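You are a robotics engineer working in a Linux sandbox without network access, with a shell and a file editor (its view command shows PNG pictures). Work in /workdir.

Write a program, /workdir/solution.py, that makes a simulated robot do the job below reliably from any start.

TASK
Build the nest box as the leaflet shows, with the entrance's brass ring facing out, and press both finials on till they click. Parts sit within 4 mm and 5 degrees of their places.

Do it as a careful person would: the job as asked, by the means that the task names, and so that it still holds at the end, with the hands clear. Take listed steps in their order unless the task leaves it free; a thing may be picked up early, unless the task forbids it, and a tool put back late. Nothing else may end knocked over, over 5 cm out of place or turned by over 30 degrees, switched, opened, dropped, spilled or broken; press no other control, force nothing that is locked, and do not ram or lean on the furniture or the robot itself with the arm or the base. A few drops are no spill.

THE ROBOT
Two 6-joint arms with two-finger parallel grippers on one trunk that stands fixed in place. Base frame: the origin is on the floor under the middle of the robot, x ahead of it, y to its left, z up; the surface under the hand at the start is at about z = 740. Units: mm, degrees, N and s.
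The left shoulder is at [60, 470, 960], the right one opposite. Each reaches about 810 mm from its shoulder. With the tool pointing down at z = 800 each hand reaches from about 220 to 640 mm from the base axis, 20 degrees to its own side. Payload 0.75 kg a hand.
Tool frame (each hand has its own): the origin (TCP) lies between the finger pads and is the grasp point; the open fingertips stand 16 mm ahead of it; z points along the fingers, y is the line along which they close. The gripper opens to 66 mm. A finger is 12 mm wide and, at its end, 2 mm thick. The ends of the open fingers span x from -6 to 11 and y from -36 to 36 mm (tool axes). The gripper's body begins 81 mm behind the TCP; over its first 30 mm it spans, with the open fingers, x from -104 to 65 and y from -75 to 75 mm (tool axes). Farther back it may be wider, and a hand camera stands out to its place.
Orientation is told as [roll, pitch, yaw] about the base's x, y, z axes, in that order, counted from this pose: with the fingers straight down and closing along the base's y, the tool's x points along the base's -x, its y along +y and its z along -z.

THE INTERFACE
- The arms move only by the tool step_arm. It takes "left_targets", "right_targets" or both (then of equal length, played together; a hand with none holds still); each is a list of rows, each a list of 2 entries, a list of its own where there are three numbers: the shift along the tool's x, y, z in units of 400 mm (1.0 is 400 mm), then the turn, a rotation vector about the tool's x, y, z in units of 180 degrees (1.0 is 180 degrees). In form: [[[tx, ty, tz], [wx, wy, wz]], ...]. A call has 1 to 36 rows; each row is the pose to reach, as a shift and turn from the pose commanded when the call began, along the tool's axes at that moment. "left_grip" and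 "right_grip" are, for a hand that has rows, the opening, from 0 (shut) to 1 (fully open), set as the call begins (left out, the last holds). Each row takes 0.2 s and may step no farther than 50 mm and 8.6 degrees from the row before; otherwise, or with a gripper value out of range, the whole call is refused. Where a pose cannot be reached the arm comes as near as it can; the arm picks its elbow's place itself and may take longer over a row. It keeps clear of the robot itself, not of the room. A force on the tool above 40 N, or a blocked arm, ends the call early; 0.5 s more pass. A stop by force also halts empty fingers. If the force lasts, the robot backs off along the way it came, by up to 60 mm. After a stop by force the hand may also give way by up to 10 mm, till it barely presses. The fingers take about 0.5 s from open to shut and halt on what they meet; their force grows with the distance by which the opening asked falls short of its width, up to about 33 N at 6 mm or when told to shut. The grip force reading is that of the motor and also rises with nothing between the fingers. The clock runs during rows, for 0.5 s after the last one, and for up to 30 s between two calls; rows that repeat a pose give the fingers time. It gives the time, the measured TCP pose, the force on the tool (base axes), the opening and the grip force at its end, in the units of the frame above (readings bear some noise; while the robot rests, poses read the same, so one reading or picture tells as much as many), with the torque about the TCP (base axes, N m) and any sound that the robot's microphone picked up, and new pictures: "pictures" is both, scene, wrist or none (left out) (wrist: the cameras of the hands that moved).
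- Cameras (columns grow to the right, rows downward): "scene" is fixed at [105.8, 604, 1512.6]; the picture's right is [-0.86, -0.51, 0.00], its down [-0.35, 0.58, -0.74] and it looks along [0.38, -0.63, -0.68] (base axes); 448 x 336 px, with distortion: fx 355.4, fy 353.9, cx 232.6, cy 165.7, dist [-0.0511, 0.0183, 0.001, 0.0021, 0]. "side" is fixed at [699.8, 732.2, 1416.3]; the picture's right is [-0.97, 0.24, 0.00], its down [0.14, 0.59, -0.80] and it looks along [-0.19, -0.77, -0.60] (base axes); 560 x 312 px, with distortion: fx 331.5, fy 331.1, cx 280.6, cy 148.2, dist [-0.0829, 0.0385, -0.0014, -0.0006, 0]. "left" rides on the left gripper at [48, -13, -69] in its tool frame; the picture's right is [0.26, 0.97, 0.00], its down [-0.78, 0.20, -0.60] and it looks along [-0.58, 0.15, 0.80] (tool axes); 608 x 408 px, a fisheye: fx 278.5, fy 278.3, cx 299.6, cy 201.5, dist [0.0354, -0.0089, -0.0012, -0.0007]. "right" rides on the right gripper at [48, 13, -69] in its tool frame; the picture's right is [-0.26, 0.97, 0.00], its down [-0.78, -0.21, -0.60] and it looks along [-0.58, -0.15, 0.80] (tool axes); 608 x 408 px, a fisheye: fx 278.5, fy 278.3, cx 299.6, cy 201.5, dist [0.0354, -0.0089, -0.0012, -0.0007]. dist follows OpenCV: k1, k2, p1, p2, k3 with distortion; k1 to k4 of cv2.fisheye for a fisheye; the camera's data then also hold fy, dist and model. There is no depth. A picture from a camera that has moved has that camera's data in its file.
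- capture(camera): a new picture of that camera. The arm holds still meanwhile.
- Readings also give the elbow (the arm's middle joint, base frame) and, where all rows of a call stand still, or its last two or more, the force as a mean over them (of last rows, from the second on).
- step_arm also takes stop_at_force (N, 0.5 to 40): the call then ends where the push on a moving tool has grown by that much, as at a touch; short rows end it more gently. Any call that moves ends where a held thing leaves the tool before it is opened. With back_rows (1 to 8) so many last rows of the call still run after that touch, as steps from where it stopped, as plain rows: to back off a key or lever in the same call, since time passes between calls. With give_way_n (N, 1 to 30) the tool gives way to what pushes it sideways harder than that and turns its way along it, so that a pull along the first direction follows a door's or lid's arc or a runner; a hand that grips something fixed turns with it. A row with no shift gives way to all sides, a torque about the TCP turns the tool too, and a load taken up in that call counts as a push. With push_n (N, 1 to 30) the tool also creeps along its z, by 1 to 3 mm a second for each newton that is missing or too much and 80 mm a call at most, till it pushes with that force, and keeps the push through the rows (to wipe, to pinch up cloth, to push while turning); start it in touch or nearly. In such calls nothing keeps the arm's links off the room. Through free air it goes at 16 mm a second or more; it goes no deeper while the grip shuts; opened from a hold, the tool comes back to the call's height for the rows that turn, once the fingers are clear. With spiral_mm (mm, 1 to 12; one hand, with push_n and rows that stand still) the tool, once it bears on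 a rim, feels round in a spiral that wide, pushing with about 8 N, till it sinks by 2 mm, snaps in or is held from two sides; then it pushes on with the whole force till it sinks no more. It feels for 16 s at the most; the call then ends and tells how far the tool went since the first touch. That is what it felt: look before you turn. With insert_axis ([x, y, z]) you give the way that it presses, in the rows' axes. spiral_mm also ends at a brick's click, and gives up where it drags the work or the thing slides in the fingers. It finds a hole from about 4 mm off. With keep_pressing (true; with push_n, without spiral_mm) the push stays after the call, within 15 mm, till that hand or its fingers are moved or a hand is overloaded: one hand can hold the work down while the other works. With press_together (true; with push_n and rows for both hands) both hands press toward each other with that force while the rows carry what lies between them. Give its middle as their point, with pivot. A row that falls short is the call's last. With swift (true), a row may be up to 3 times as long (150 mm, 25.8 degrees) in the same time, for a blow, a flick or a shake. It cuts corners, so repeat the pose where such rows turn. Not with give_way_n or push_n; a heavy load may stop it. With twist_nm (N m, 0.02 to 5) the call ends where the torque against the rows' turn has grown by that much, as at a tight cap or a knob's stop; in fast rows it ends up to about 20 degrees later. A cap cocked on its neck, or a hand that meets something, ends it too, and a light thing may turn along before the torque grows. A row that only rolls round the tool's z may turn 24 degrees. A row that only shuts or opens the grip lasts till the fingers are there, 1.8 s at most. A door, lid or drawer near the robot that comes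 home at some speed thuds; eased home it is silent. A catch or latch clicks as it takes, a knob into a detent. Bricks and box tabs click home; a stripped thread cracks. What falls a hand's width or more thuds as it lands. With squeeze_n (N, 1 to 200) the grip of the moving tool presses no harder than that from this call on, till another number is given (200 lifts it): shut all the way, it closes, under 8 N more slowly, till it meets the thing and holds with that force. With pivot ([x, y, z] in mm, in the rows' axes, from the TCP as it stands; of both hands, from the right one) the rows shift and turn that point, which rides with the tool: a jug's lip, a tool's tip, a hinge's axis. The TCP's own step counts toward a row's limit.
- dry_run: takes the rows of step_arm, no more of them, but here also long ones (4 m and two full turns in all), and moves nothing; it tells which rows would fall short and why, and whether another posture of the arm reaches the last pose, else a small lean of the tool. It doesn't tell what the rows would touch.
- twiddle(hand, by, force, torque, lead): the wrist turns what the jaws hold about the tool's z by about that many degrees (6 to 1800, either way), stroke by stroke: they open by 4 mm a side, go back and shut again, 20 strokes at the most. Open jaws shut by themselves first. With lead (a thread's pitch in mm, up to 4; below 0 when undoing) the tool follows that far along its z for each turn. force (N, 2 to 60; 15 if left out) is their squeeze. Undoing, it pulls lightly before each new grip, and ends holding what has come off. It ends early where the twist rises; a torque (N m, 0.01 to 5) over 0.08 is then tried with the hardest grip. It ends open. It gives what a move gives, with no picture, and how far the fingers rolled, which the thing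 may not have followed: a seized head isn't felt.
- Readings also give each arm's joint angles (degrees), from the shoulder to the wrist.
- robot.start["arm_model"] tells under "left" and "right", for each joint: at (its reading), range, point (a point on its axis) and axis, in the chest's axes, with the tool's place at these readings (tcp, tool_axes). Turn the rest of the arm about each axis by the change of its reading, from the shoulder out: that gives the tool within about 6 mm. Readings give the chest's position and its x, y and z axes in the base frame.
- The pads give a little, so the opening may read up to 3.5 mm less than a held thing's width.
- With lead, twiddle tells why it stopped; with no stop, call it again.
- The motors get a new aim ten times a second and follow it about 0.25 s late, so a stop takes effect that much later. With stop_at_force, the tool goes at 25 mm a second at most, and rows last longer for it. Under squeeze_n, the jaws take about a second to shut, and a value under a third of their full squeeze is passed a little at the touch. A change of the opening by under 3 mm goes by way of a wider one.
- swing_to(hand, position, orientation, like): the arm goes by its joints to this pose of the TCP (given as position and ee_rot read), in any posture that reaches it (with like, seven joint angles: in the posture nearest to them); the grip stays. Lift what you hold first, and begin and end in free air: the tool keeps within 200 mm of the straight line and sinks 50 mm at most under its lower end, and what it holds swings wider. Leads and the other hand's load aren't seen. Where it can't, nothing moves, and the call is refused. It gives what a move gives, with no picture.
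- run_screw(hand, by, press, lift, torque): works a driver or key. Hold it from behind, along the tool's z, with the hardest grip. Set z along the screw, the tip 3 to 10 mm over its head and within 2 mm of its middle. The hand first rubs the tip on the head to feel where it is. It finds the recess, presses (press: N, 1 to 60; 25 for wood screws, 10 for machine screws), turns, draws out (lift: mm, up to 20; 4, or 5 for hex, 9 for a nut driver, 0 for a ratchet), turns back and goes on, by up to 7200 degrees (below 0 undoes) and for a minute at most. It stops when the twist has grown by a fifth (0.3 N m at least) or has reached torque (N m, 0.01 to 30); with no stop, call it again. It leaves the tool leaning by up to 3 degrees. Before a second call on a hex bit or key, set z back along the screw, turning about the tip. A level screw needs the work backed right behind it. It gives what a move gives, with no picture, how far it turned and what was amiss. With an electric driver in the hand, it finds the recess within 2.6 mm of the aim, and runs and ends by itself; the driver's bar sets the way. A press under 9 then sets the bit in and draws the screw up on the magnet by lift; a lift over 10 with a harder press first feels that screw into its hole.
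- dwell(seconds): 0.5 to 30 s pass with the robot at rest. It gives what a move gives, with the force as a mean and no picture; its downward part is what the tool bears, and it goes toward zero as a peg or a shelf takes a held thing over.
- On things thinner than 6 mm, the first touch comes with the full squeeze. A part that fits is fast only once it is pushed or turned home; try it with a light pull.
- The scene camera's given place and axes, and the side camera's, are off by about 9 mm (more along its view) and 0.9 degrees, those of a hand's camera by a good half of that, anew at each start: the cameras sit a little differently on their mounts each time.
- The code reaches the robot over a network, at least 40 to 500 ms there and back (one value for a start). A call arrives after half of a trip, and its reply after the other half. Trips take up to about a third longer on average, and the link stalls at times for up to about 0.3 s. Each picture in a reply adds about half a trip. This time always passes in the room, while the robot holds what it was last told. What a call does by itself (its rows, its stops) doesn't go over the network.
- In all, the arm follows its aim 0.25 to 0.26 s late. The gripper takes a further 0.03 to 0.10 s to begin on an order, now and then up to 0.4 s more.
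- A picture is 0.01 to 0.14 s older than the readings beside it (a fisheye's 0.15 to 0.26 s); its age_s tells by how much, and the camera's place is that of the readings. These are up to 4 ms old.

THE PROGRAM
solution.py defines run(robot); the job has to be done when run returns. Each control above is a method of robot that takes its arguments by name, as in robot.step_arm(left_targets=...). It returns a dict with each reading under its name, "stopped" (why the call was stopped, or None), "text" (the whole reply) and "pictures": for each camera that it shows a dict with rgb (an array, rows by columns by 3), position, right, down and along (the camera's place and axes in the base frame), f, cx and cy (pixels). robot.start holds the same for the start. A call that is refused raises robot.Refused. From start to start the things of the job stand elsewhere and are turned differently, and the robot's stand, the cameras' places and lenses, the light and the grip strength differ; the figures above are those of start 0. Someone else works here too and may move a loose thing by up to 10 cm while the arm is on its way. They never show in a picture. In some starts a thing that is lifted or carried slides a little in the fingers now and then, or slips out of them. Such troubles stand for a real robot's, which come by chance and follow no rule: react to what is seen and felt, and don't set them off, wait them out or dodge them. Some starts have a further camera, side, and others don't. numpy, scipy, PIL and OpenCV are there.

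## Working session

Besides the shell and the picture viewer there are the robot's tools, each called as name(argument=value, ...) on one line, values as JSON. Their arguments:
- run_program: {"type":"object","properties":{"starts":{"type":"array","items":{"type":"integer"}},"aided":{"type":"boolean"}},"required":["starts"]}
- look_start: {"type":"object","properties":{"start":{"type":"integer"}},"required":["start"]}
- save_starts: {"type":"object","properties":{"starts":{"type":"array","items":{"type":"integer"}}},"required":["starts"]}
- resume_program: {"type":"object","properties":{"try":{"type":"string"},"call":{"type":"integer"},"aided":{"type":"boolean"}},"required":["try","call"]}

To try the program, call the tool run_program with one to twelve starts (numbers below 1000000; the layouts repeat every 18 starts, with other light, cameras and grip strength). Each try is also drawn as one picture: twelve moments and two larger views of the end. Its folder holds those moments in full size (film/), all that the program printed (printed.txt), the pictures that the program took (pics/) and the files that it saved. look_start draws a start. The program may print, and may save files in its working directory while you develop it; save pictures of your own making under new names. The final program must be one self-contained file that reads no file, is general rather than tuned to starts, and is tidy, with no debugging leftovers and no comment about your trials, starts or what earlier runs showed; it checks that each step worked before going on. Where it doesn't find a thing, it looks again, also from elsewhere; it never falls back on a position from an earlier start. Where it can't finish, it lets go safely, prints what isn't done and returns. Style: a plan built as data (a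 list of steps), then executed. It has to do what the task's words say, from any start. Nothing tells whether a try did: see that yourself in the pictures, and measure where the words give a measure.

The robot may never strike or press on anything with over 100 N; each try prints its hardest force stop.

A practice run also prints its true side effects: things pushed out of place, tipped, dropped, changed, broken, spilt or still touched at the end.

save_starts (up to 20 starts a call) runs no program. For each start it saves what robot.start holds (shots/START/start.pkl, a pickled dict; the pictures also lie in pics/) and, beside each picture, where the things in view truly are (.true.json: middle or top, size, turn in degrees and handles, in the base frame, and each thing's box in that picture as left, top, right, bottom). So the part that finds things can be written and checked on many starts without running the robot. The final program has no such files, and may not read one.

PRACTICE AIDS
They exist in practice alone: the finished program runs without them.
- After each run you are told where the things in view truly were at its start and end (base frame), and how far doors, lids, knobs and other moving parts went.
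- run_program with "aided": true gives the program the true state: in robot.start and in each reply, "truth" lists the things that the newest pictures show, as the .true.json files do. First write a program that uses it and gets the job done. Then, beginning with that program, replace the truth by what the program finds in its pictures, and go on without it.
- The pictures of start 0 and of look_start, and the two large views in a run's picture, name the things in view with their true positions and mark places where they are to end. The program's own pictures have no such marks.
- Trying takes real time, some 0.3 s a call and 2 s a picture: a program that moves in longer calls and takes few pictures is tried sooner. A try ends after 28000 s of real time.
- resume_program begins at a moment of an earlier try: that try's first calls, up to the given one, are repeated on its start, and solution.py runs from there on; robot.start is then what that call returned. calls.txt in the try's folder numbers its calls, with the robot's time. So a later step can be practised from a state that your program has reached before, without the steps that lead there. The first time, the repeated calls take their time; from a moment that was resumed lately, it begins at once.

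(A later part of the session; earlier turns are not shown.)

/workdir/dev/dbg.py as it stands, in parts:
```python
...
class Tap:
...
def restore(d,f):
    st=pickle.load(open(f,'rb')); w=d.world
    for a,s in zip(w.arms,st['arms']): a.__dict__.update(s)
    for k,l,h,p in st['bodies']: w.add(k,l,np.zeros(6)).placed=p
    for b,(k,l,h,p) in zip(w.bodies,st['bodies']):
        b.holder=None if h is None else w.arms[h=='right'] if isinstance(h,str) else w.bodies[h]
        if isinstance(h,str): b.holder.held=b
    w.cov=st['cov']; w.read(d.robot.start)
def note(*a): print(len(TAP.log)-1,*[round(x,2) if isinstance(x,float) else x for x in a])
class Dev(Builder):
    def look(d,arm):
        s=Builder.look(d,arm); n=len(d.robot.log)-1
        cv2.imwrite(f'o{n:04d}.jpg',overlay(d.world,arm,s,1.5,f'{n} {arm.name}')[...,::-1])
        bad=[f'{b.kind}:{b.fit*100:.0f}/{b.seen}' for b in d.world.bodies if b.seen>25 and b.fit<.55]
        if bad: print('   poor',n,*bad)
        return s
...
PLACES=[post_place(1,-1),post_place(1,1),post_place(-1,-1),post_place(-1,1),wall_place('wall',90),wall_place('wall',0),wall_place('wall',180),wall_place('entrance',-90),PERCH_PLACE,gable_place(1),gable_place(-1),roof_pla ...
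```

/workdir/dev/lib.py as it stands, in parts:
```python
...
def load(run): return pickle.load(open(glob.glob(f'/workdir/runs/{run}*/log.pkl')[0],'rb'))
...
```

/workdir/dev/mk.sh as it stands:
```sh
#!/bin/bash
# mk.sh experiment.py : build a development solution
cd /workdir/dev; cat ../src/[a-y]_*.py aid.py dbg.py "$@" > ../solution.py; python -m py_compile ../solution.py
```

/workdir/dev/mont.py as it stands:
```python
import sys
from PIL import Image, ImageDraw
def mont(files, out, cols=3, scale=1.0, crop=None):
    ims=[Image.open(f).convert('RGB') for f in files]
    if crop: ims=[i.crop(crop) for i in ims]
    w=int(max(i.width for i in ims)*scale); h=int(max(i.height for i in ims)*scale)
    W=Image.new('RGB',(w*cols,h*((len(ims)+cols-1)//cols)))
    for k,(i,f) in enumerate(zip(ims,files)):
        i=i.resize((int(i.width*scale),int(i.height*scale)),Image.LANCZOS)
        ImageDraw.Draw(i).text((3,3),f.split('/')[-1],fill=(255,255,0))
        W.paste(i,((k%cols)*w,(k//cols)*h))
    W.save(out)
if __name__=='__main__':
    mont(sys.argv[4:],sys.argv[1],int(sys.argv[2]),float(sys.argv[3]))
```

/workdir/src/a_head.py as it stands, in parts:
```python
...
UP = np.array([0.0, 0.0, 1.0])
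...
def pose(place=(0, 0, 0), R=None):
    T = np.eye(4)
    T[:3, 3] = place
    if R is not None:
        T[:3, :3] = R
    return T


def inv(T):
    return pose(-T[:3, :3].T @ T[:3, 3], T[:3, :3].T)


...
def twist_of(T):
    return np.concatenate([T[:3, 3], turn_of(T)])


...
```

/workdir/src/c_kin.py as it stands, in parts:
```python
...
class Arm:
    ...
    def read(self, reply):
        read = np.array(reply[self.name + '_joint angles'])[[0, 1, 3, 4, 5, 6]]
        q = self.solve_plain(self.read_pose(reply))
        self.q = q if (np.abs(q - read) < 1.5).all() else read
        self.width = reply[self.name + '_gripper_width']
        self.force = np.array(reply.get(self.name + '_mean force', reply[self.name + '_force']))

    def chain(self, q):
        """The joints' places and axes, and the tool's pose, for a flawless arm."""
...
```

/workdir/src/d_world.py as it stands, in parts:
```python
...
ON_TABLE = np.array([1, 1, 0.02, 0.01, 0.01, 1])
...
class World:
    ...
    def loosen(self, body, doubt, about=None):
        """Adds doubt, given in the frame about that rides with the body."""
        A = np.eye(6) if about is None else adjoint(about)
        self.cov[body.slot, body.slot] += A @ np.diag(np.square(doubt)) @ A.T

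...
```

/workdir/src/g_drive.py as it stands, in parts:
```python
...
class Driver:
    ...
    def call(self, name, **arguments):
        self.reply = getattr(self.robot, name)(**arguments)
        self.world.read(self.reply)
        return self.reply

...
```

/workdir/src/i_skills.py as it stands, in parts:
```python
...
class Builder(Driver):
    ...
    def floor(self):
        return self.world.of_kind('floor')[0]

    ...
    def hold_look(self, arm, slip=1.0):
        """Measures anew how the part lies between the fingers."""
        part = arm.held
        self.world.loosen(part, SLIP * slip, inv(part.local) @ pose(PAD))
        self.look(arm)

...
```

run_program(starts=[0,1,2,3,4,5], aided=true)

```text
start 0: the program ran to its end; ended at 115 s after 86 calls; force stops 0; side effects: none; picture: runs/008_start0/film.png
truly, at the start (base frame, mm): mortised floor board middle [560.0, 15.0, 749.0], turned -86.0 degrees; grooved post middle [427.0, 165.0, 828.0], turned -90.0 degrees; grooved post middle [493.0, 165.0, 828.0], turned 90.0 degrees; grooved post middle [558.0, 165.0, 828.0], turned 0.0 degrees; grooved post middle [622.0, 165.0, 828.0], turned -90.0 degrees; entrance wall middle [510.0, 255.0, 817.0], turned 0.0 degrees; plain wall middle [510.0, 305.0, 817.0], turned 0.0 degrees; plain wall middle [510.0, 355.0, 817.0], turned 0.0 degrees; plain wall middle [510.0, 405.0, 817.0], turned 0.0 degrees; walnut perch middle [410.0, -64.0, 746.0], turned -82.0 degrees; pine gable middle [545.0, -169.0, 791.0], turned -86.0 degrees; pine gable middle [624.0, -224.0, 791.0], turned -83.0 degrees; teal roof board middle [540.0, -335.0, 803.0], turned -3.0 degrees; teal roof board middle [540.0, -385.0, 803.0], turned -3.0 degrees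; white ridge bar middle [405.0, -160.0, 751.0], turned -171.0 degrees; red finial middle [677.0, -300.0, 756.0], turned -51.0 degrees
truly, at the end (base frame, mm): mortised floor board middle [560.0, 15.0, 749.0], turned -86.0 degrees; grooved post middle [427.0, 165.0, 828.0], turned -90.0 degrees; grooved post middle [493.0, 165.0, 828.0], turned 90.0 degrees; grooved post middle [558.0, 165.0, 828.0], turned 0.0 degrees; grooved post middle [622.0, 165.0, 828.0], turned -90.0 degrees; entrance wall middle [510.0, 255.0, 817.0], turned 0.0 degrees; plain wall middle [510.0, 305.0, 817.0], turned 0.0 degrees; plain wall middle [510.0, 355.0, 817.0], turned 0.0 degrees; plain wall middle [510.0, 405.0, 817.0], turned 0.0 degrees; walnut perch middle [410.0, -64.0, 746.0], turned -82.0 degrees; pine gable middle [545.0, -169.0, 791.0], turned -86.0 degrees; pine gable middle [624.0, -224.0, 791.0], turned -83.0 degrees; teal roof board middle [540.0, -335.0, 803.0], turned -3.0 degrees; teal roof board middle [540.0, -385.0, 803.0], turned -3.0 degrees; white ridge bar middle [405.0, -160.0, 751.0], turned -171.0 degrees; red finial middle [677.0, -300.0, 756.0], turned -51.0 degrees
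2 q [ 57.3  47.3  31.   -0.  101.6   2.3] [ 0.  -1.1  4.   0.  -2.9 -0. ]
ax1 sd [0.35 0.45 0.4 ] step [ 0.03 -0.05 -3.25] sd [0.35 0.53 0.3 ] q [0.04 0.33 0.58 0.   0.36 0.13]
ax4 sd [0.2  0.37 0.56] step [-0.13  0.07 -3.36] sd [0.29 0.4  1.09] q [0.02 0.19 0.33 0.05 0.22 0.13]
sd1 sd [0.17 0.2  0.34] step [ 0.27 -0.31 -2.93] sd [0.36 0.33 0.8 ] q [0.01 0.31 0.57 0.   0.34 0.11]
sd3 sd [0.19 0.24 1.  ] step [-0.08  0.08 -3.23] sd [0.44 0.46 1.38] q [0.02 0.26 0.37 0.04 0.21 0.1 ]
sd7 sd [0.4  0.31 0.29] step [-0.04  0.08 -3.17] sd [0.25 0.27 0.47] q [0.02 0.12 0.23 0.07 0.16 0.16]
big sd [0.15 0.41 1.28] step [-0.08 -0.05 -4.33] sd [0.26 0.51 1.  ] q [0.02 0.34 0.67 0.05 0.42 0.1 ]
KEPT last call 86 time 114.5
real 126 cpu 1

start 1: the program ran to its end; ended at 118 s after 86 calls; force stops 0; side effects: none; picture: runs/008_start1/film.png
truly, at the start (base frame, mm): mortised floor board middle [530.0, 131.0, 749.0], turned -89.0 degrees; grooved post middle [327.0, 265.0, 828.0], turned -90.0 degrees; grooved post middle [393.0, 265.0, 828.0], turned 90.0 degrees; grooved post middle [458.0, 265.0, 828.0], turned 0.0 degrees; grooved post middle [522.0, 265.0, 828.0], turned -90.0 degrees; entrance wall middle [410.0, 355.0, 817.0], turned 0.0 degrees; plain wall middle [410.0, 405.0, 817.0], turned 0.0 degrees; plain wall middle [410.0, 455.0, 817.0], turned 0.0 degrees; plain wall middle [410.0, 505.0, 817.0], turned 0.0 degrees; walnut perch middle [296.0, -31.0, 746.0], turned -122.0 degrees; pine gable middle [471.0, -113.0, 791.0], turned -89.0 degrees; pine gable middle [564.0, -104.0, 791.0], turned -66.0 degrees; teal roof board middle [440.0, -235.0, 803.0], turned -3.0 degrees; teal roof board middle [440.0, -285.0, 803.0], turned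 -3.0 degrees; white ridge bar middle [361.0, 106.0, 751.0], turned 98.0 degrees; red finial middle [290.0, 27.0, 756.0], turned 86.0 degrees
truly, at the end (base frame, mm): mortised floor board middle [530.0, 131.0, 749.0], turned -89.0 degrees; grooved post middle [327.0, 265.0, 828.0], turned -90.0 degrees; grooved post middle [393.0, 265.0, 828.0], turned 90.0 degrees; grooved post middle [458.0, 265.0, 828.0], turned 0.0 degrees; grooved post middle [522.0, 265.0, 828.0], turned -90.0 degrees; entrance wall middle [410.0, 355.0, 817.0], turned 0.0 degrees; plain wall middle [410.0, 405.0, 817.0], turned 0.0 degrees; plain wall middle [410.0, 455.0, 817.0], turned 0.0 degrees; plain wall middle [410.0, 505.0, 817.0], turned 0.0 degrees; walnut perch middle [296.0, -31.0, 746.0], turned -122.0 degrees; pine gable middle [471.0, -113.0, 791.0], turned -89.0 degrees; pine gable middle [564.0, -104.0, 791.0], turned -66.0 degrees; teal roof board middle [440.0, -235.0, 803.0], turned -3.0 degrees; teal roof board middle [440.0, -285.0, 803.0], turned -3.0 degrees; white ridge bar middle [361.0, 106.0, 751.0], turned 98.0 degrees; red finial middle [290.0, 27.0, 756.0], turned 86.0 degrees
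2 q [ 45.   35.6  52.3  -0.   92.1 -90. ] [ 0.  -0.1  2.1  0.  -2.   0. ]
ax1 sd [0.67 0.43 1.89] step [ 0.13 -0.08 -3.73] sd [0.23 0.3  0.9 ] q [0.05 0.05 0.33 0.03 0.25 0.03]
ax4 sd [0.51 0.52 2.36] step [ 0.23 -0.21 -3.3 ] sd [0.37 0.49 0.97] q [0.01 0.17 0.47 0.05 0.35 0.01]
sd1 sd [0.39 0.47 1.3 ] step [ 0.04 -0.04 -4.27] sd [0.63 0.72 1.59] q [0.03 0.16 0.24 0.06 0.18 0.03]
sd3 sd [0.57 0.39 1.09] step [ 0.14 -0.1  -3.84] sd [0.67 0.52 1.55] q [0.02 0.03 0.22 0.   0.11 0.05]
sd7 sd [0.35 0.33 1.17] step [-0.12  0.09 -3.96] sd [0.2  0.23 0.72] q [0.02 0.07 0.17 0.05 0.11 0.02]
big sd [0.38 0.31 1.59] step [-0.11  0.01 -4.26] sd [0.36 0.32 1.06] q [0.01 0.03 0.33 0.06 0.3  0.05]
KEPT last call 86 time 118.0
real 129 cpu 2

start 2: the program ran to its end; ended at 110 s after 86 calls; force stops 0; side effects: none; picture: runs/008_start2/film.png
truly, at the start (base frame, mm): mortised floor board middle [558.0, 54.0, 749.0], turned -104.0 degrees; grooved post middle [377.0, 215.0, 828.0], turned -90.0 degrees; grooved post middle [443.0, 215.0, 828.0], turned 90.0 degrees; grooved post middle [508.0, 215.0, 828.0], turned 0.0 degrees; grooved post middle [572.0, 215.0, 828.0], turned -90.0 degrees; entrance wall middle [460.0, 305.0, 817.0], turned 0.0 degrees; plain wall middle [460.0, 355.0, 817.0], turned 0.0 degrees; plain wall middle [460.0, 405.0, 817.0], turned 0.0 degrees; plain wall middle [460.0, 455.0, 817.0], turned 0.0 degrees; walnut perch middle [407.0, -40.0, 746.0], turned -83.0 degrees; pine gable middle [486.0, -157.0, 791.0], turned -83.0 degrees; pine gable middle [541.0, -165.0, 791.0], turned -91.0 degrees; teal roof board middle [490.0, -285.0, 803.0], turned -3.0 degrees; teal roof board middle [490.0, -335.0, 803.0], turned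 -3.0 degrees; white ridge bar middle [321.0, -171.0, 751.0], turned -99.0 degrees; red finial middle [642.0, -120.0, 756.0], turned 50.0 degrees
truly, at the end (base frame, mm): mortised floor board middle [558.0, 54.0, 749.0], turned -104.0 degrees; grooved post middle [377.0, 215.0, 828.0], turned -90.0 degrees; grooved post middle [443.0, 215.0, 828.0], turned 90.0 degrees; grooved post middle [508.0, 215.0, 828.0], turned 0.0 degrees; grooved post middle [572.0, 215.0, 828.0], turned -90.0 degrees; entrance wall middle [460.0, 305.0, 817.0], turned 0.0 degrees; plain wall middle [460.0, 355.0, 817.0], turned 0.0 degrees; plain wall middle [460.0, 405.0, 817.0], turned 0.0 degrees; plain wall middle [460.0, 455.0, 817.0], turned 0.0 degrees; walnut perch middle [407.0, -40.0, 746.0], turned -83.0 degrees; pine gable middle [486.0, -157.0, 791.0], turned -83.0 degrees; pine gable middle [541.0, -165.0, 791.0], turned -91.0 degrees; teal roof board middle [490.0, -285.0, 803.0], turned -3.0 degrees; teal roof board middle [490.0, -335.0, 803.0], turned -3.0 degrees; white ridge bar middle [321.0, -171.0, 751.0], turned -99.0 degrees; red finial middle [642.0, -120.0, 756.0], turned 50.0 degrees
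2 q [54.7 32.6 56.1 -1.7 71.4  4.9] [ 0.  -0.1  2.  -0.  -2.   0.1]
ax1 sd [0.67 0.4  0.68] step [ 0.3   0.38 -3.51] sd [0.37 0.41 1.23] q [0.01 0.06 0.13 0.13 0.08 0.03]
ax4 sd [0.33 0.33 1.22] step [ 0.12  0.04 -3.4 ] sd [0.4  0.46 1.36] q [0.02 0.13 0.31 0.05 0.22 0.04]
sd1 sd [0.81 0.62 1.91] step [ 0.3  -0.02 -3.37] sd [0.38 0.56 1.69] q [0.02 0.09 0.4  0.13 0.28 0.15]
sd3 sd [0.64 0.59 1.6 ] step [ 0.01 -0.42 -4.57] sd [0.71 0.52 1.36] q [0.02 0.14 0.26 0.16 0.19 0.11]
sd7 sd [0.58 0.54 1.7 ] step [ 0.39  0.36 -2.4 ] sd [0.23 0.25 1.05] q [0.02 0.08 0.25 0.1  0.18 0.09]
big sd [0.81 0.52 1.08] step [ 0.23 -0.14 -3.99] sd [0.38 0.38 1.19] q [0.02 0.04 0.2  0.16 0.18 0.12]
KEPT last call 86 time 110.2
real 116 cpu 2

start 3: the program ran to its end; ended at 126 s after 87 calls; force stops 0; side effects: none; picture: runs/008_start3/film.png
truly, at the start (base frame, mm): mortised floor board middle [564.0, 160.0, 749.0], turned -7.0 degrees; grooved post middle [377.0, 315.0, 828.0], turned -90.0 degrees; grooved post middle [443.0, 315.0, 828.0], turned 90.0 degrees; grooved post middle [508.0, 315.0, 828.0], turned 0.0 degrees; grooved post middle [572.0, 315.0, 828.0], turned -90.0 degrees; entrance wall middle [460.0, 405.0, 817.0], turned 0.0 degrees; plain wall middle [460.0, 455.0, 817.0], turned 0.0 degrees; plain wall middle [460.0, 505.0, 817.0], turned 0.0 degrees; plain wall middle [460.0, 555.0, 817.0], turned 0.0 degrees; walnut perch middle [338.0, 176.0, 746.0], turned -114.0 degrees; pine gable middle [447.0, -18.0, 791.0], turned -94.0 degrees; pine gable middle [587.0, -74.0, 791.0], turned -115.0 degrees; teal roof board middle [490.0, -185.0, 803.0], turned -3.0 degrees; teal roof board middle [490.0, -235.0, 803.0], turned -3.0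 degrees; white ridge bar middle [359.0, -59.0, 751.0], turned -89.0 degrees; red finial middle [399.0, 127.0, 756.0], turned 102.0 degrees
truly, at the end (base frame, mm): mortised floor board middle [564.0, 160.0, 749.0], turned -7.0 degrees; grooved post middle [377.0, 315.0, 828.0], turned -90.0 degrees; grooved post middle [443.0, 315.0, 828.0], turned 90.0 degrees; grooved post middle [508.0, 315.0, 828.0], turned 0.0 degrees; grooved post middle [572.0, 315.0, 828.0], turned -90.0 degrees; entrance wall middle [460.0, 405.0, 817.0], turned 0.0 degrees; plain wall middle [460.0, 455.0, 817.0], turned 0.0 degrees; plain wall middle [460.0, 505.0, 817.0], turned 0.0 degrees; plain wall middle [460.0, 555.0, 817.0], turned 0.0 degrees; walnut perch middle [338.0, 176.0, 746.0], turned -114.0 degrees; pine gable middle [447.0, -18.0, 791.0], turned -94.0 degrees; pine gable middle [587.0, -74.0, 791.0], turned -115.0 degrees; teal roof board middle [490.0, -185.0, 803.0], turned -3.0 degrees; teal roof board middle [490.0, -235.0, 803.0], turned -3.0 degrees; white ridge bar middle [359.0, -59.0, 751.0], turned -89.0 degrees; red finial middle [399.0, 127.0, 756.0], turned 102.0 degrees
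3 q [  58.7   14.5   89.3  -22.2   46.8 -160.3] [ 0.   0.5  1.3 -0.6 -1.6  0.9]
ax1 sd [0.83 0.73 0.74] step [ 0.38  0.07 -5.02] sd [0.4  0.49 0.46] q [0.06 0.23 0.33 0.25 0.25 0.31]
ax4 sd [0.49 0.62 0.38] step [-0.25 -0.12 -4.03] sd [0.29 0.27 0.23] q [0.03 0.13 0.16 0.14 0.08 0.17]
sd1 sd [0.78 0.87 1.26] step [ 0.3  -0.17 -4.61] sd [0.35 0.42 0.86] q [0.15 0.15 0.22 0.33 0.24 0.41]
sd3 sd [0.59 1.48 1.02] step [ 0.18  0.12 -3.97] sd [0.48 0.65 0.93] q [0.06 0.12 0.31 0.23 0.22 0.19]
sd7 sd [0.9  0.68 0.7 ] step [-0.02  0.1  -3.37] sd [0.43 0.56 0.53] q [0.02 0.09 0.14 0.28 0.17 0.24]
big sd [0.77 0.63 0.4 ] step [ 0.03 -0.21 -4.19] sd [0.23 0.47 0.66] q [0.03 0.12 0.19 0.23 0.16 0.24]
KEPT last call 87 time 126.3
real 129 cpu 1

start 4: the program ran to its end; ended at 153 s after 86 calls; force stops 0; side effects: none; picture: runs/008_start4/film.png
truly, at the start (base frame, mm): mortised floor board middle [539.0, 56.0, 749.0], turned -173.0 degrees; grooved post middle [477.0, 215.0, 828.0], turned -90.0 degrees; grooved post middle [543.0, 215.0, 828.0], turned 90.0 degrees; grooved post middle [608.0, 215.0, 828.0], turned 0.0 degrees; grooved post middle [672.0, 215.0, 828.0], turned -90.0 degrees; entrance wall middle [560.0, 305.0, 817.0], turned 0.0 degrees; plain wall middle [560.0, 355.0, 817.0], turned 0.0 degrees; plain wall middle [560.0, 405.0, 817.0], turned 0.0 degrees; plain wall middle [560.0, 455.0, 817.0], turned 0.0 degrees; walnut perch middle [398.0, 77.0, 746.0], turned -92.0 degrees; pine gable middle [564.0, -161.0, 791.0], turned -90.0 degrees; pine gable middle [633.0, -164.0, 791.0], turned -96.0 degrees; teal roof board middle [590.0, -285.0, 803.0], turned -3.0 degrees; teal roof board middle [590.0, -335.0, 803.0],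 turned -3.0 degrees; white ridge bar middle [728.0, -436.0, 751.0], turned 13.0 degrees; red finial middle [462.0, -113.0, 756.0], turned -47.0 degrees
truly, at the end (base frame, mm): mortised floor board middle [539.0, 56.0, 749.0], turned -173.0 degrees; grooved post middle [477.0, 215.0, 828.0], turned -90.0 degrees; grooved post middle [543.0, 215.0, 828.0], turned 90.0 degrees; grooved post middle [608.0, 215.0, 828.0], turned 0.0 degrees; grooved post middle [672.0, 215.0, 828.0], turned -90.0 degrees; entrance wall middle [560.0, 305.0, 817.0], turned 0.0 degrees; plain wall middle [560.0, 355.0, 817.0], turned 0.0 degrees; plain wall middle [560.0, 405.0, 817.0], turned 0.0 degrees; plain wall middle [560.0, 455.0, 817.0], turned 0.0 degrees; walnut perch middle [398.0, 77.0, 746.0], turned -92.0 degrees; pine gable middle [564.0, -161.0, 791.0], turned -90.0 degrees; pine gable middle [633.0, -164.0, 791.0], turned -96.0 degrees; teal roof board middle [590.0, -285.0, 803.0], turned -3.0 degrees; teal roof board middle [590.0, -335.0, 803.0], turned -3.0 degrees; white ridge bar middle [728.0, -436.0, 751.0], turned 13.0 degrees; red finial middle [462.0, -113.0, 756.0], turned -47.0 degrees
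2 q [ 56.1  23.6  73.8 -15.5  63.7  40.7] [ 0.   0.3  1.5 -0.2 -1.7  0.5]
ax1 sd [0.87 0.76 1.4 ] step [ 0.14 -0.01 -4.96] sd [0.61 0.4  0.67] q [0.02 0.14 0.26 0.13 0.23 0.23]
ax4 sd [0.29 0.29 0.31] step [-0.23  0.42 -3.94] sd [0.29 0.37 0.39] q [0.04 0.12 0.18 0.1  0.15 0.13]
sd1 sd [0.84 0.85 0.61] step [ 0.38  0.4  -5.07] sd [0.25 0.6  0.34] q [0.08 0.15 0.26 0.18 0.15 0.2 ]
sd3 sd [0.79 0.54 0.78] step [ 0.    0.23 -4.26] sd [0.23 0.37 0.77] q [0.07 0.19 0.34 0.09 0.29 0.21]
sd7 sd [0.88 0.59 0.56] step [ 0.37  0.04 -3.73] sd [0.64 0.67 0.62] q [0.02 0.09 0.11 0.23 0.17 0.23]
big sd [0.53 0.35 0.36] step [ 0.29  0.26 -4.44] sd [0.42 0.5  0.33] q [0.04 0.09 0.2  0.09 0.2  0.13]
KEPT last call 86 time 152.7
real 156 cpu 2

start 5: the program ran to its end; ended at 109 s after 86 calls; force stops 0; side effects: none; picture: runs/008_start5/film.png
truly, at the start (base frame, mm): mortised floor board middle [517.0, 137.0, 749.0], turned -7.0 degrees; grooved post middle [377.0, 265.0, 828.0], turned -90.0 degrees; grooved post middle [443.0, 265.0, 828.0], turned 90.0 degrees; grooved post middle [508.0, 265.0, 828.0], turned 0.0 degrees; grooved post middle [572.0, 265.0, 828.0], turned -90.0 degrees; entrance wall middle [460.0, 355.0, 817.0], turned 0.0 degrees; plain wall middle [460.0, 405.0, 817.0], turned 0.0 degrees; plain wall middle [460.0, 455.0, 817.0], turned 0.0 degrees; plain wall middle [460.0, 505.0, 817.0], turned 0.0 degrees; walnut perch middle [342.0, 142.0, 746.0], turned -121.0 degrees; pine gable middle [483.0, -72.0, 791.0], turned -68.0 degrees; pine gable middle [590.0, -114.0, 791.0], turned -92.0 degrees; teal roof board middle [490.0, -235.0, 803.0], turned -3.0 degrees; teal roof board middle [490.0, -285.0, 803.0], turned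 -3.0 degrees; white ridge bar middle [401.0, -89.0, 751.0], turned -94.0 degrees; red finial middle [287.0, -64.0, 756.0], turned -150.0 degrees
truly, at the end (base frame, mm): mortised floor board middle [517.0, 137.0, 749.0], turned -7.0 degrees; grooved post middle [377.0, 265.0, 828.0], turned -90.0 degrees; grooved post middle [443.0, 265.0, 828.0], turned 90.0 degrees; grooved post middle [508.0, 265.0, 828.0], turned 0.0 degrees; grooved post middle [572.0, 265.0, 828.0], turned -90.0 degrees; entrance wall middle [460.0, 355.0, 817.0], turned 0.0 degrees; plain wall middle [460.0, 405.0, 817.0], turned 0.0 degrees; plain wall middle [460.0, 455.0, 817.0], turned 0.0 degrees; plain wall middle [460.0, 505.0, 817.0], turned 0.0 degrees; walnut perch middle [342.0, 142.0, 746.0], turned -121.0 degrees; pine gable middle [483.0, -72.0, 791.0], turned -68.0 degrees; pine gable middle [590.0, -114.0, 791.0], turned -92.0 degrees; teal roof board middle [490.0, -235.0, 803.0], turned -3.0 degrees; teal roof board middle [490.0, -285.0, 803.0], turned -3.0 degrees; white ridge bar middle [401.0, -89.0, 751.0], turned -94.0 degrees; red finial middle [287.0, -64.0, 756.0], turned -150.0 degrees
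2 q [53.1  8.9 92.2  0.  79.   3.1] [ 0.   0.4  1.4  0.  -1.8  0. ]
ax1 sd [0.46 0.47 0.56] step [-0.04 -0.04 -5.11] sd [0.32 0.42 0.37] q [0.01 0.08 0.14 0.05 0.16 0.01]
ax4 sd [0.31 0.28 0.32] step [ 0.31  0.21 -3.9 ] sd [0.41 0.42 0.23] q [0.04 0.12 0.2  0.04 0.21 0.04]
sd1 sd [0.39 0.62 0.46] step [ 0.04  0.04 -4.91] sd [0.26 0.37 0.37] q [0.03 0.14 0.23 0.04 0.23 0.04]
sd3 sd [0.26 0.25 0.39] step [ 0.06 -0.13 -4.23] sd [0.16 0.3  0.36] q [0.02 0.05 0.12 0.04 0.14 0.04]
sd7 sd [0.34 0.71 0.44] step [ 0.02 -0.   -4.06] sd [0.28 0.39 0.43] q [0.02 0.15 0.13 0.11 0.19 0.03]
big sd [0.27 0.36 0.32] step [ 0.2   0.17 -4.03] sd [0.44 0.41 0.17] q [0.04 0.12 0.18 0.01 0.23 0.04]
KEPT last call 86 time 108.5
real 119 cpu 2
```

```bash
cd /workdir/dev; tail -4 ../runs/006_start15/calls.txt | cut -c1-200; cat > e7.py <<'E'
def experiment(d):
    restore(d,'/workdir/runs/006_start15/last.pkl'); w=d.world; L,R=w.arms
    part=L.held; place=PLACES[2]
    def state(): return twist_of(inv(d.floor.pose()@place.T)@part.pose())
    note('before',state())
    ax=(inv(L.chain(L.command)[2])[:3,:3]@-UP).tolist()
    r=d.call('step_arm',left_targets=[[[0,0,0],[0,0,0]]]*2,push_n=10,spiral_mm=4,insert_axis=ax)
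    print(r['text'][:300].replace('\n',' | ')); note('after',state(),r['time'],L.force)
    d.hold_look(L); d.look(R); note('seen',state(), twist_of(d.floor.pose()))
    q=L.q.copy()
    for i in range(2):
        r=d.call('step_arm',left_targets=[[[0,0,0],[0,0,0]]]*3); note(L.q-q,L.force)
    r=d.call('step_arm',left_targets=[[[0,0,0],[0,0,0]]]*3,left_grip=.7); note(L.q-q,L.force)
E
./mk.sh e7.py
```

```text
125 247.0 s step_arm
126 247.9 s step_arm
127 248.1 s capture
128 249.1 s capture
```

resume_program(try="006_start15", call=128, aided=true)

```text
start 15: the program crashed; ended at 246 s after 0 calls; force stops 0; side effects: nb post3 is still touched; picture: runs/009_start15/film.png
truly, at the start (base frame, mm): mortised floor board middle [452.0, 37.0, 749.0], turned 178.0 degrees; grooved post middle [377.0, 215.0, 828.0], turned -90.0 degrees; grooved post middle [443.0, 215.0, 828.0], turned 90.0 degrees; grooved post middle [508.0, 215.0, 828.0], turned 0.0 degrees; grooved post middle [572.0, 215.0, 828.0], turned -90.0 degrees; entrance wall middle [460.0, 305.0, 817.0], turned 0.0 degrees; plain wall middle [460.0, 355.0, 817.0], turned 0.0 degrees; plain wall middle [460.0, 405.0, 817.0], turned 0.0 degrees; plain wall middle [460.0, 455.0, 817.0], turned 0.0 degrees; walnut perch middle [308.0, 53.0, 746.0], turned -101.0 degrees; pine gable middle [477.0, -158.0, 791.0], turned -84.0 degrees; pine gable middle [579.0, -58.0, 791.0], turned -86.0 degrees; teal roof board middle [490.0, -285.0, 803.0], turned -3.0 degrees; teal roof board middle [490.0, -335.0, 803.0], turned -3.0 degrees; white ridge bar middle [400.0, -158.0, 751.0], turned -76.0 degrees; red finial middle [294.0, -40.0, 756.0], turned -112.0 degrees
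truly, at the end (base frame, mm): mortised floor board middle [414.0, 60.0, 749.0], turned 180.0 degrees; grooved post middle [470.0, 4.0, 826.0], turned 89.0 degrees; grooved post middle [470.0, 116.0, 826.0], turned -179.0 degrees; grooved post middle [359.0, 5.0, 842.0], turned 0.0 degrees; grooved post middle [572.0, 215.0, 828.0], turned -90.0 degrees; entrance wall middle [460.0, 305.0, 817.0], turned 0.0 degrees; plain wall middle [460.0, 355.0, 817.0], turned 0.0 degrees; plain wall middle [460.0, 405.0, 817.0], turned 0.0 degrees; plain wall middle [460.0, 455.0, 817.0], turned 0.0 degrees; walnut perch middle [308.0, 53.0, 746.0], turned -101.0 degrees; pine gable middle [477.0, -158.0, 791.0], turned -84.0 degrees; pine gable middle [579.0, -58.0, 791.0], turned -86.0 degrees; teal roof board middle [490.0, -285.0, 803.0], turned -3.0 degrees; teal roof board middle [490.0, -335.0, 803.0], turned -3.0 degrees; white ridge bar middle [400.0, -158.0, 751.0], turned -76.0 degrees; red finial middle [294.0, -40.0, 756.0], turned -112.0 degrees
Traceback (most recent call last):
  File "solution.py", line 1383, in run
    TAP=Tap(robot); t0=time.time(); d=Dev(TAP)
                                      ~~~^^^^^
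  File "solution.py", line 907, in __init__
    self.robot, self.world = robot, World(robot.start)
                                    ~~~~~^^^^^^^^^^^^^
  File "solution.py", line 608, in __init__
    self.arms = [Arm(name, start, i * len(ARM_DOUBT)) for i, name in enumerate(('left', 'right'))]
                 ~~~^^^^^^^^^^^^^^^^^^^^^^^^^^^^^^^^^
  File "solution.py", line 333, in __init__
    self.lens = inv(self.read_pose(start)) @ camera_pose(start['pictures'][name])
                                                         ~~~~~~~~~~~~~~~~~^^^^^^
KeyError: 'left'
```

```bash
cd /workdir/dev; python - <<'E'
s=open('dbg.py').read()
s=s.replace("w.cov=st['cov']; w.read(d.robot.start)","w.cov=st['cov']; d.call('dwell',seconds=.5)\n    for b in w.bodies:\n        if b.kind=='floor' or b.holder is not None: w.loosen(b,ON_TABLE if b.kind=='floor' else np.ones(6)*.5)")
s=s.replace("TAP=Tap(robot); t0=time.time(); d=Dev(TAP)","TAP=Tap(robot); t0=time.time()\n    if 'RESUME' in globals():\n        TAP.start=pickle.load(open(f'/workdir/runs/{RESUME[0]}/start.pkl','rb')); TAP.log=[('start',{},TAP.start)]\n    pickle.dump(TAP.start,open('start.pkl','wb')); d=Dev(TAP)\n    if 'RESUME' in globals(): restore(d,f'/workdir/runs/{RESUME[0]}/{RESUME[1]}.pkl')")
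open('dbg.py','w').write(s)
import pickle
pickle.dump(pickle.load(open('../runs/006_start15/log.pkl','rb'))[0][2],open('../runs/006_start15/start.pkl','wb'))
E
sed -i "s#restore(d,'/workdir/runs/006_start15/last.pkl'); ##; 1i RESUME=('006_start15','last')" e7.py; sed -i "s/    note('before',state())/    d.hold_look(L); d.look(R); note('before',state())/" e7.py; ./mk.sh e7.py
```

```text
(no output)
```

resume_program(try="006_start15", call=128)

```text
start 15: the program ran to its end; ended at 275 s after 9 calls; force stops 0; side effects: nb post3 is still touched; picture: runs/010_start15/film.png
truly, at the start (base frame, mm): mortised floor board middle [452.0, 37.0, 749.0], turned 178.0 degrees; grooved post middle [377.0, 215.0, 828.0], turned -90.0 degrees; grooved post middle [443.0, 215.0, 828.0], turned 90.0 degrees; grooved post middle [508.0, 215.0, 828.0], turned 0.0 degrees; grooved post middle [572.0, 215.0, 828.0], turned -90.0 degrees; entrance wall middle [460.0, 305.0, 817.0], turned 0.0 degrees; plain wall middle [460.0, 355.0, 817.0], turned 0.0 degrees; plain wall middle [460.0, 405.0, 817.0], turned 0.0 degrees; plain wall middle [460.0, 455.0, 817.0], turned 0.0 degrees; walnut perch middle [308.0, 53.0, 746.0], turned -101.0 degrees; pine gable middle [477.0, -158.0, 791.0], turned -84.0 degrees; pine gable middle [579.0, -58.0, 791.0], turned -86.0 degrees; teal roof board middle [490.0, -285.0, 803.0], turned -3.0 degrees; teal roof board middle [490.0, -335.0, 803.0], turned -3.0 degrees; white ridge bar middle [400.0, -158.0, 751.0], turned -76.0 degrees; red finial middle [294.0, -40.0, 756.0], turned -112.0 degrees
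truly, at the end (base frame, mm): mortised floor board middle [414.0, 60.0, 749.0], turned 180.0 degrees; grooved post middle [470.0, 4.0, 826.0], turned 89.0 degrees; grooved post middle [470.0, 116.0, 826.0], turned -179.0 degrees; grooved post middle [357.0, 7.0, 842.0], turned 4.0 degrees; grooved post middle [572.0, 215.0, 828.0], turned -90.0 degrees; entrance wall middle [460.0, 305.0, 817.0], turned 0.0 degrees; plain wall middle [460.0, 355.0, 817.0], turned 0.0 degrees; plain wall middle [460.0, 405.0, 817.0], turned 0.0 degrees; plain wall middle [460.0, 455.0, 817.0], turned 0.0 degrees; walnut perch middle [308.0, 53.0, 746.0], turned -101.0 degrees; pine gable middle [477.0, -158.0, 791.0], turned -84.0 degrees; pine gable middle [579.0, -58.0, 791.0], turned -86.0 degrees; teal roof board middle [490.0, -285.0, 803.0], turned -3.0 degrees; teal roof board middle [490.0, -335.0, 803.0], turned -3.0 degrees; white ridge bar middle [400.0, -158.0, 751.0], turned -76.0 degrees; red finial middle [294.0, -40.0, 756.0], turned -112.0 degrees
   poor 2 roof:51/54
3 before [ 2.   1.5 16.8  0.1 -0.5  0.7]
  ! 4 None {'the left tool went since the first touch': [1.7, 1.0, -4.7]}
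time: 268.1 | left_position: [364.7, 2.7, 879.4] | left_ee_rot: [2.3, -12.9, -91.4] | left_force: [-13.7, 13.6, 8.7] | left_mean force: [0.45, -2.08, 11.72] | left_wrist_torque: [-0.2, 0.1, 0.05] | left_gripper_width: 27.2 | left_finger_force: 27.4 | left_joint angles: [54.9, 37.5, 0.0, 69.5, 6.5, 61.4, -38.8] | left
4 after [ 8.8 -8.8 11.8 -2.9 -1.7  0.7] 268.1 [ 0.5 -2.1 11.7]
   poor 5 roof:39/55
6 seen [ 6.  -4.3 12.1 -0.6 -0.2  0.3] [414.   59.6 740.    0.   -0.   -0.1]
7 [-0.   0.1 -0.1 -0.   0.   0.1] [-11.5  11.4   9.9]
8 [-0.1  0.1 -0.1 -0.   0.   0. ] [-10.5  10.4   9.7]
9 [-0.1  0.  -0.2  0.   0.4  0. ] [-7.3 10.2 -2.7]
KEPT last call 9 time 275.1
real 74 cpu 4
```

```bash
cd /workdir/runs/010_start15; python ../../dev/mont.py /workdir/v/m.png 2 0.8 o0002.jpg o0003.jpg o0005.jpg o0006.jpg
```

```text
(no output)
```

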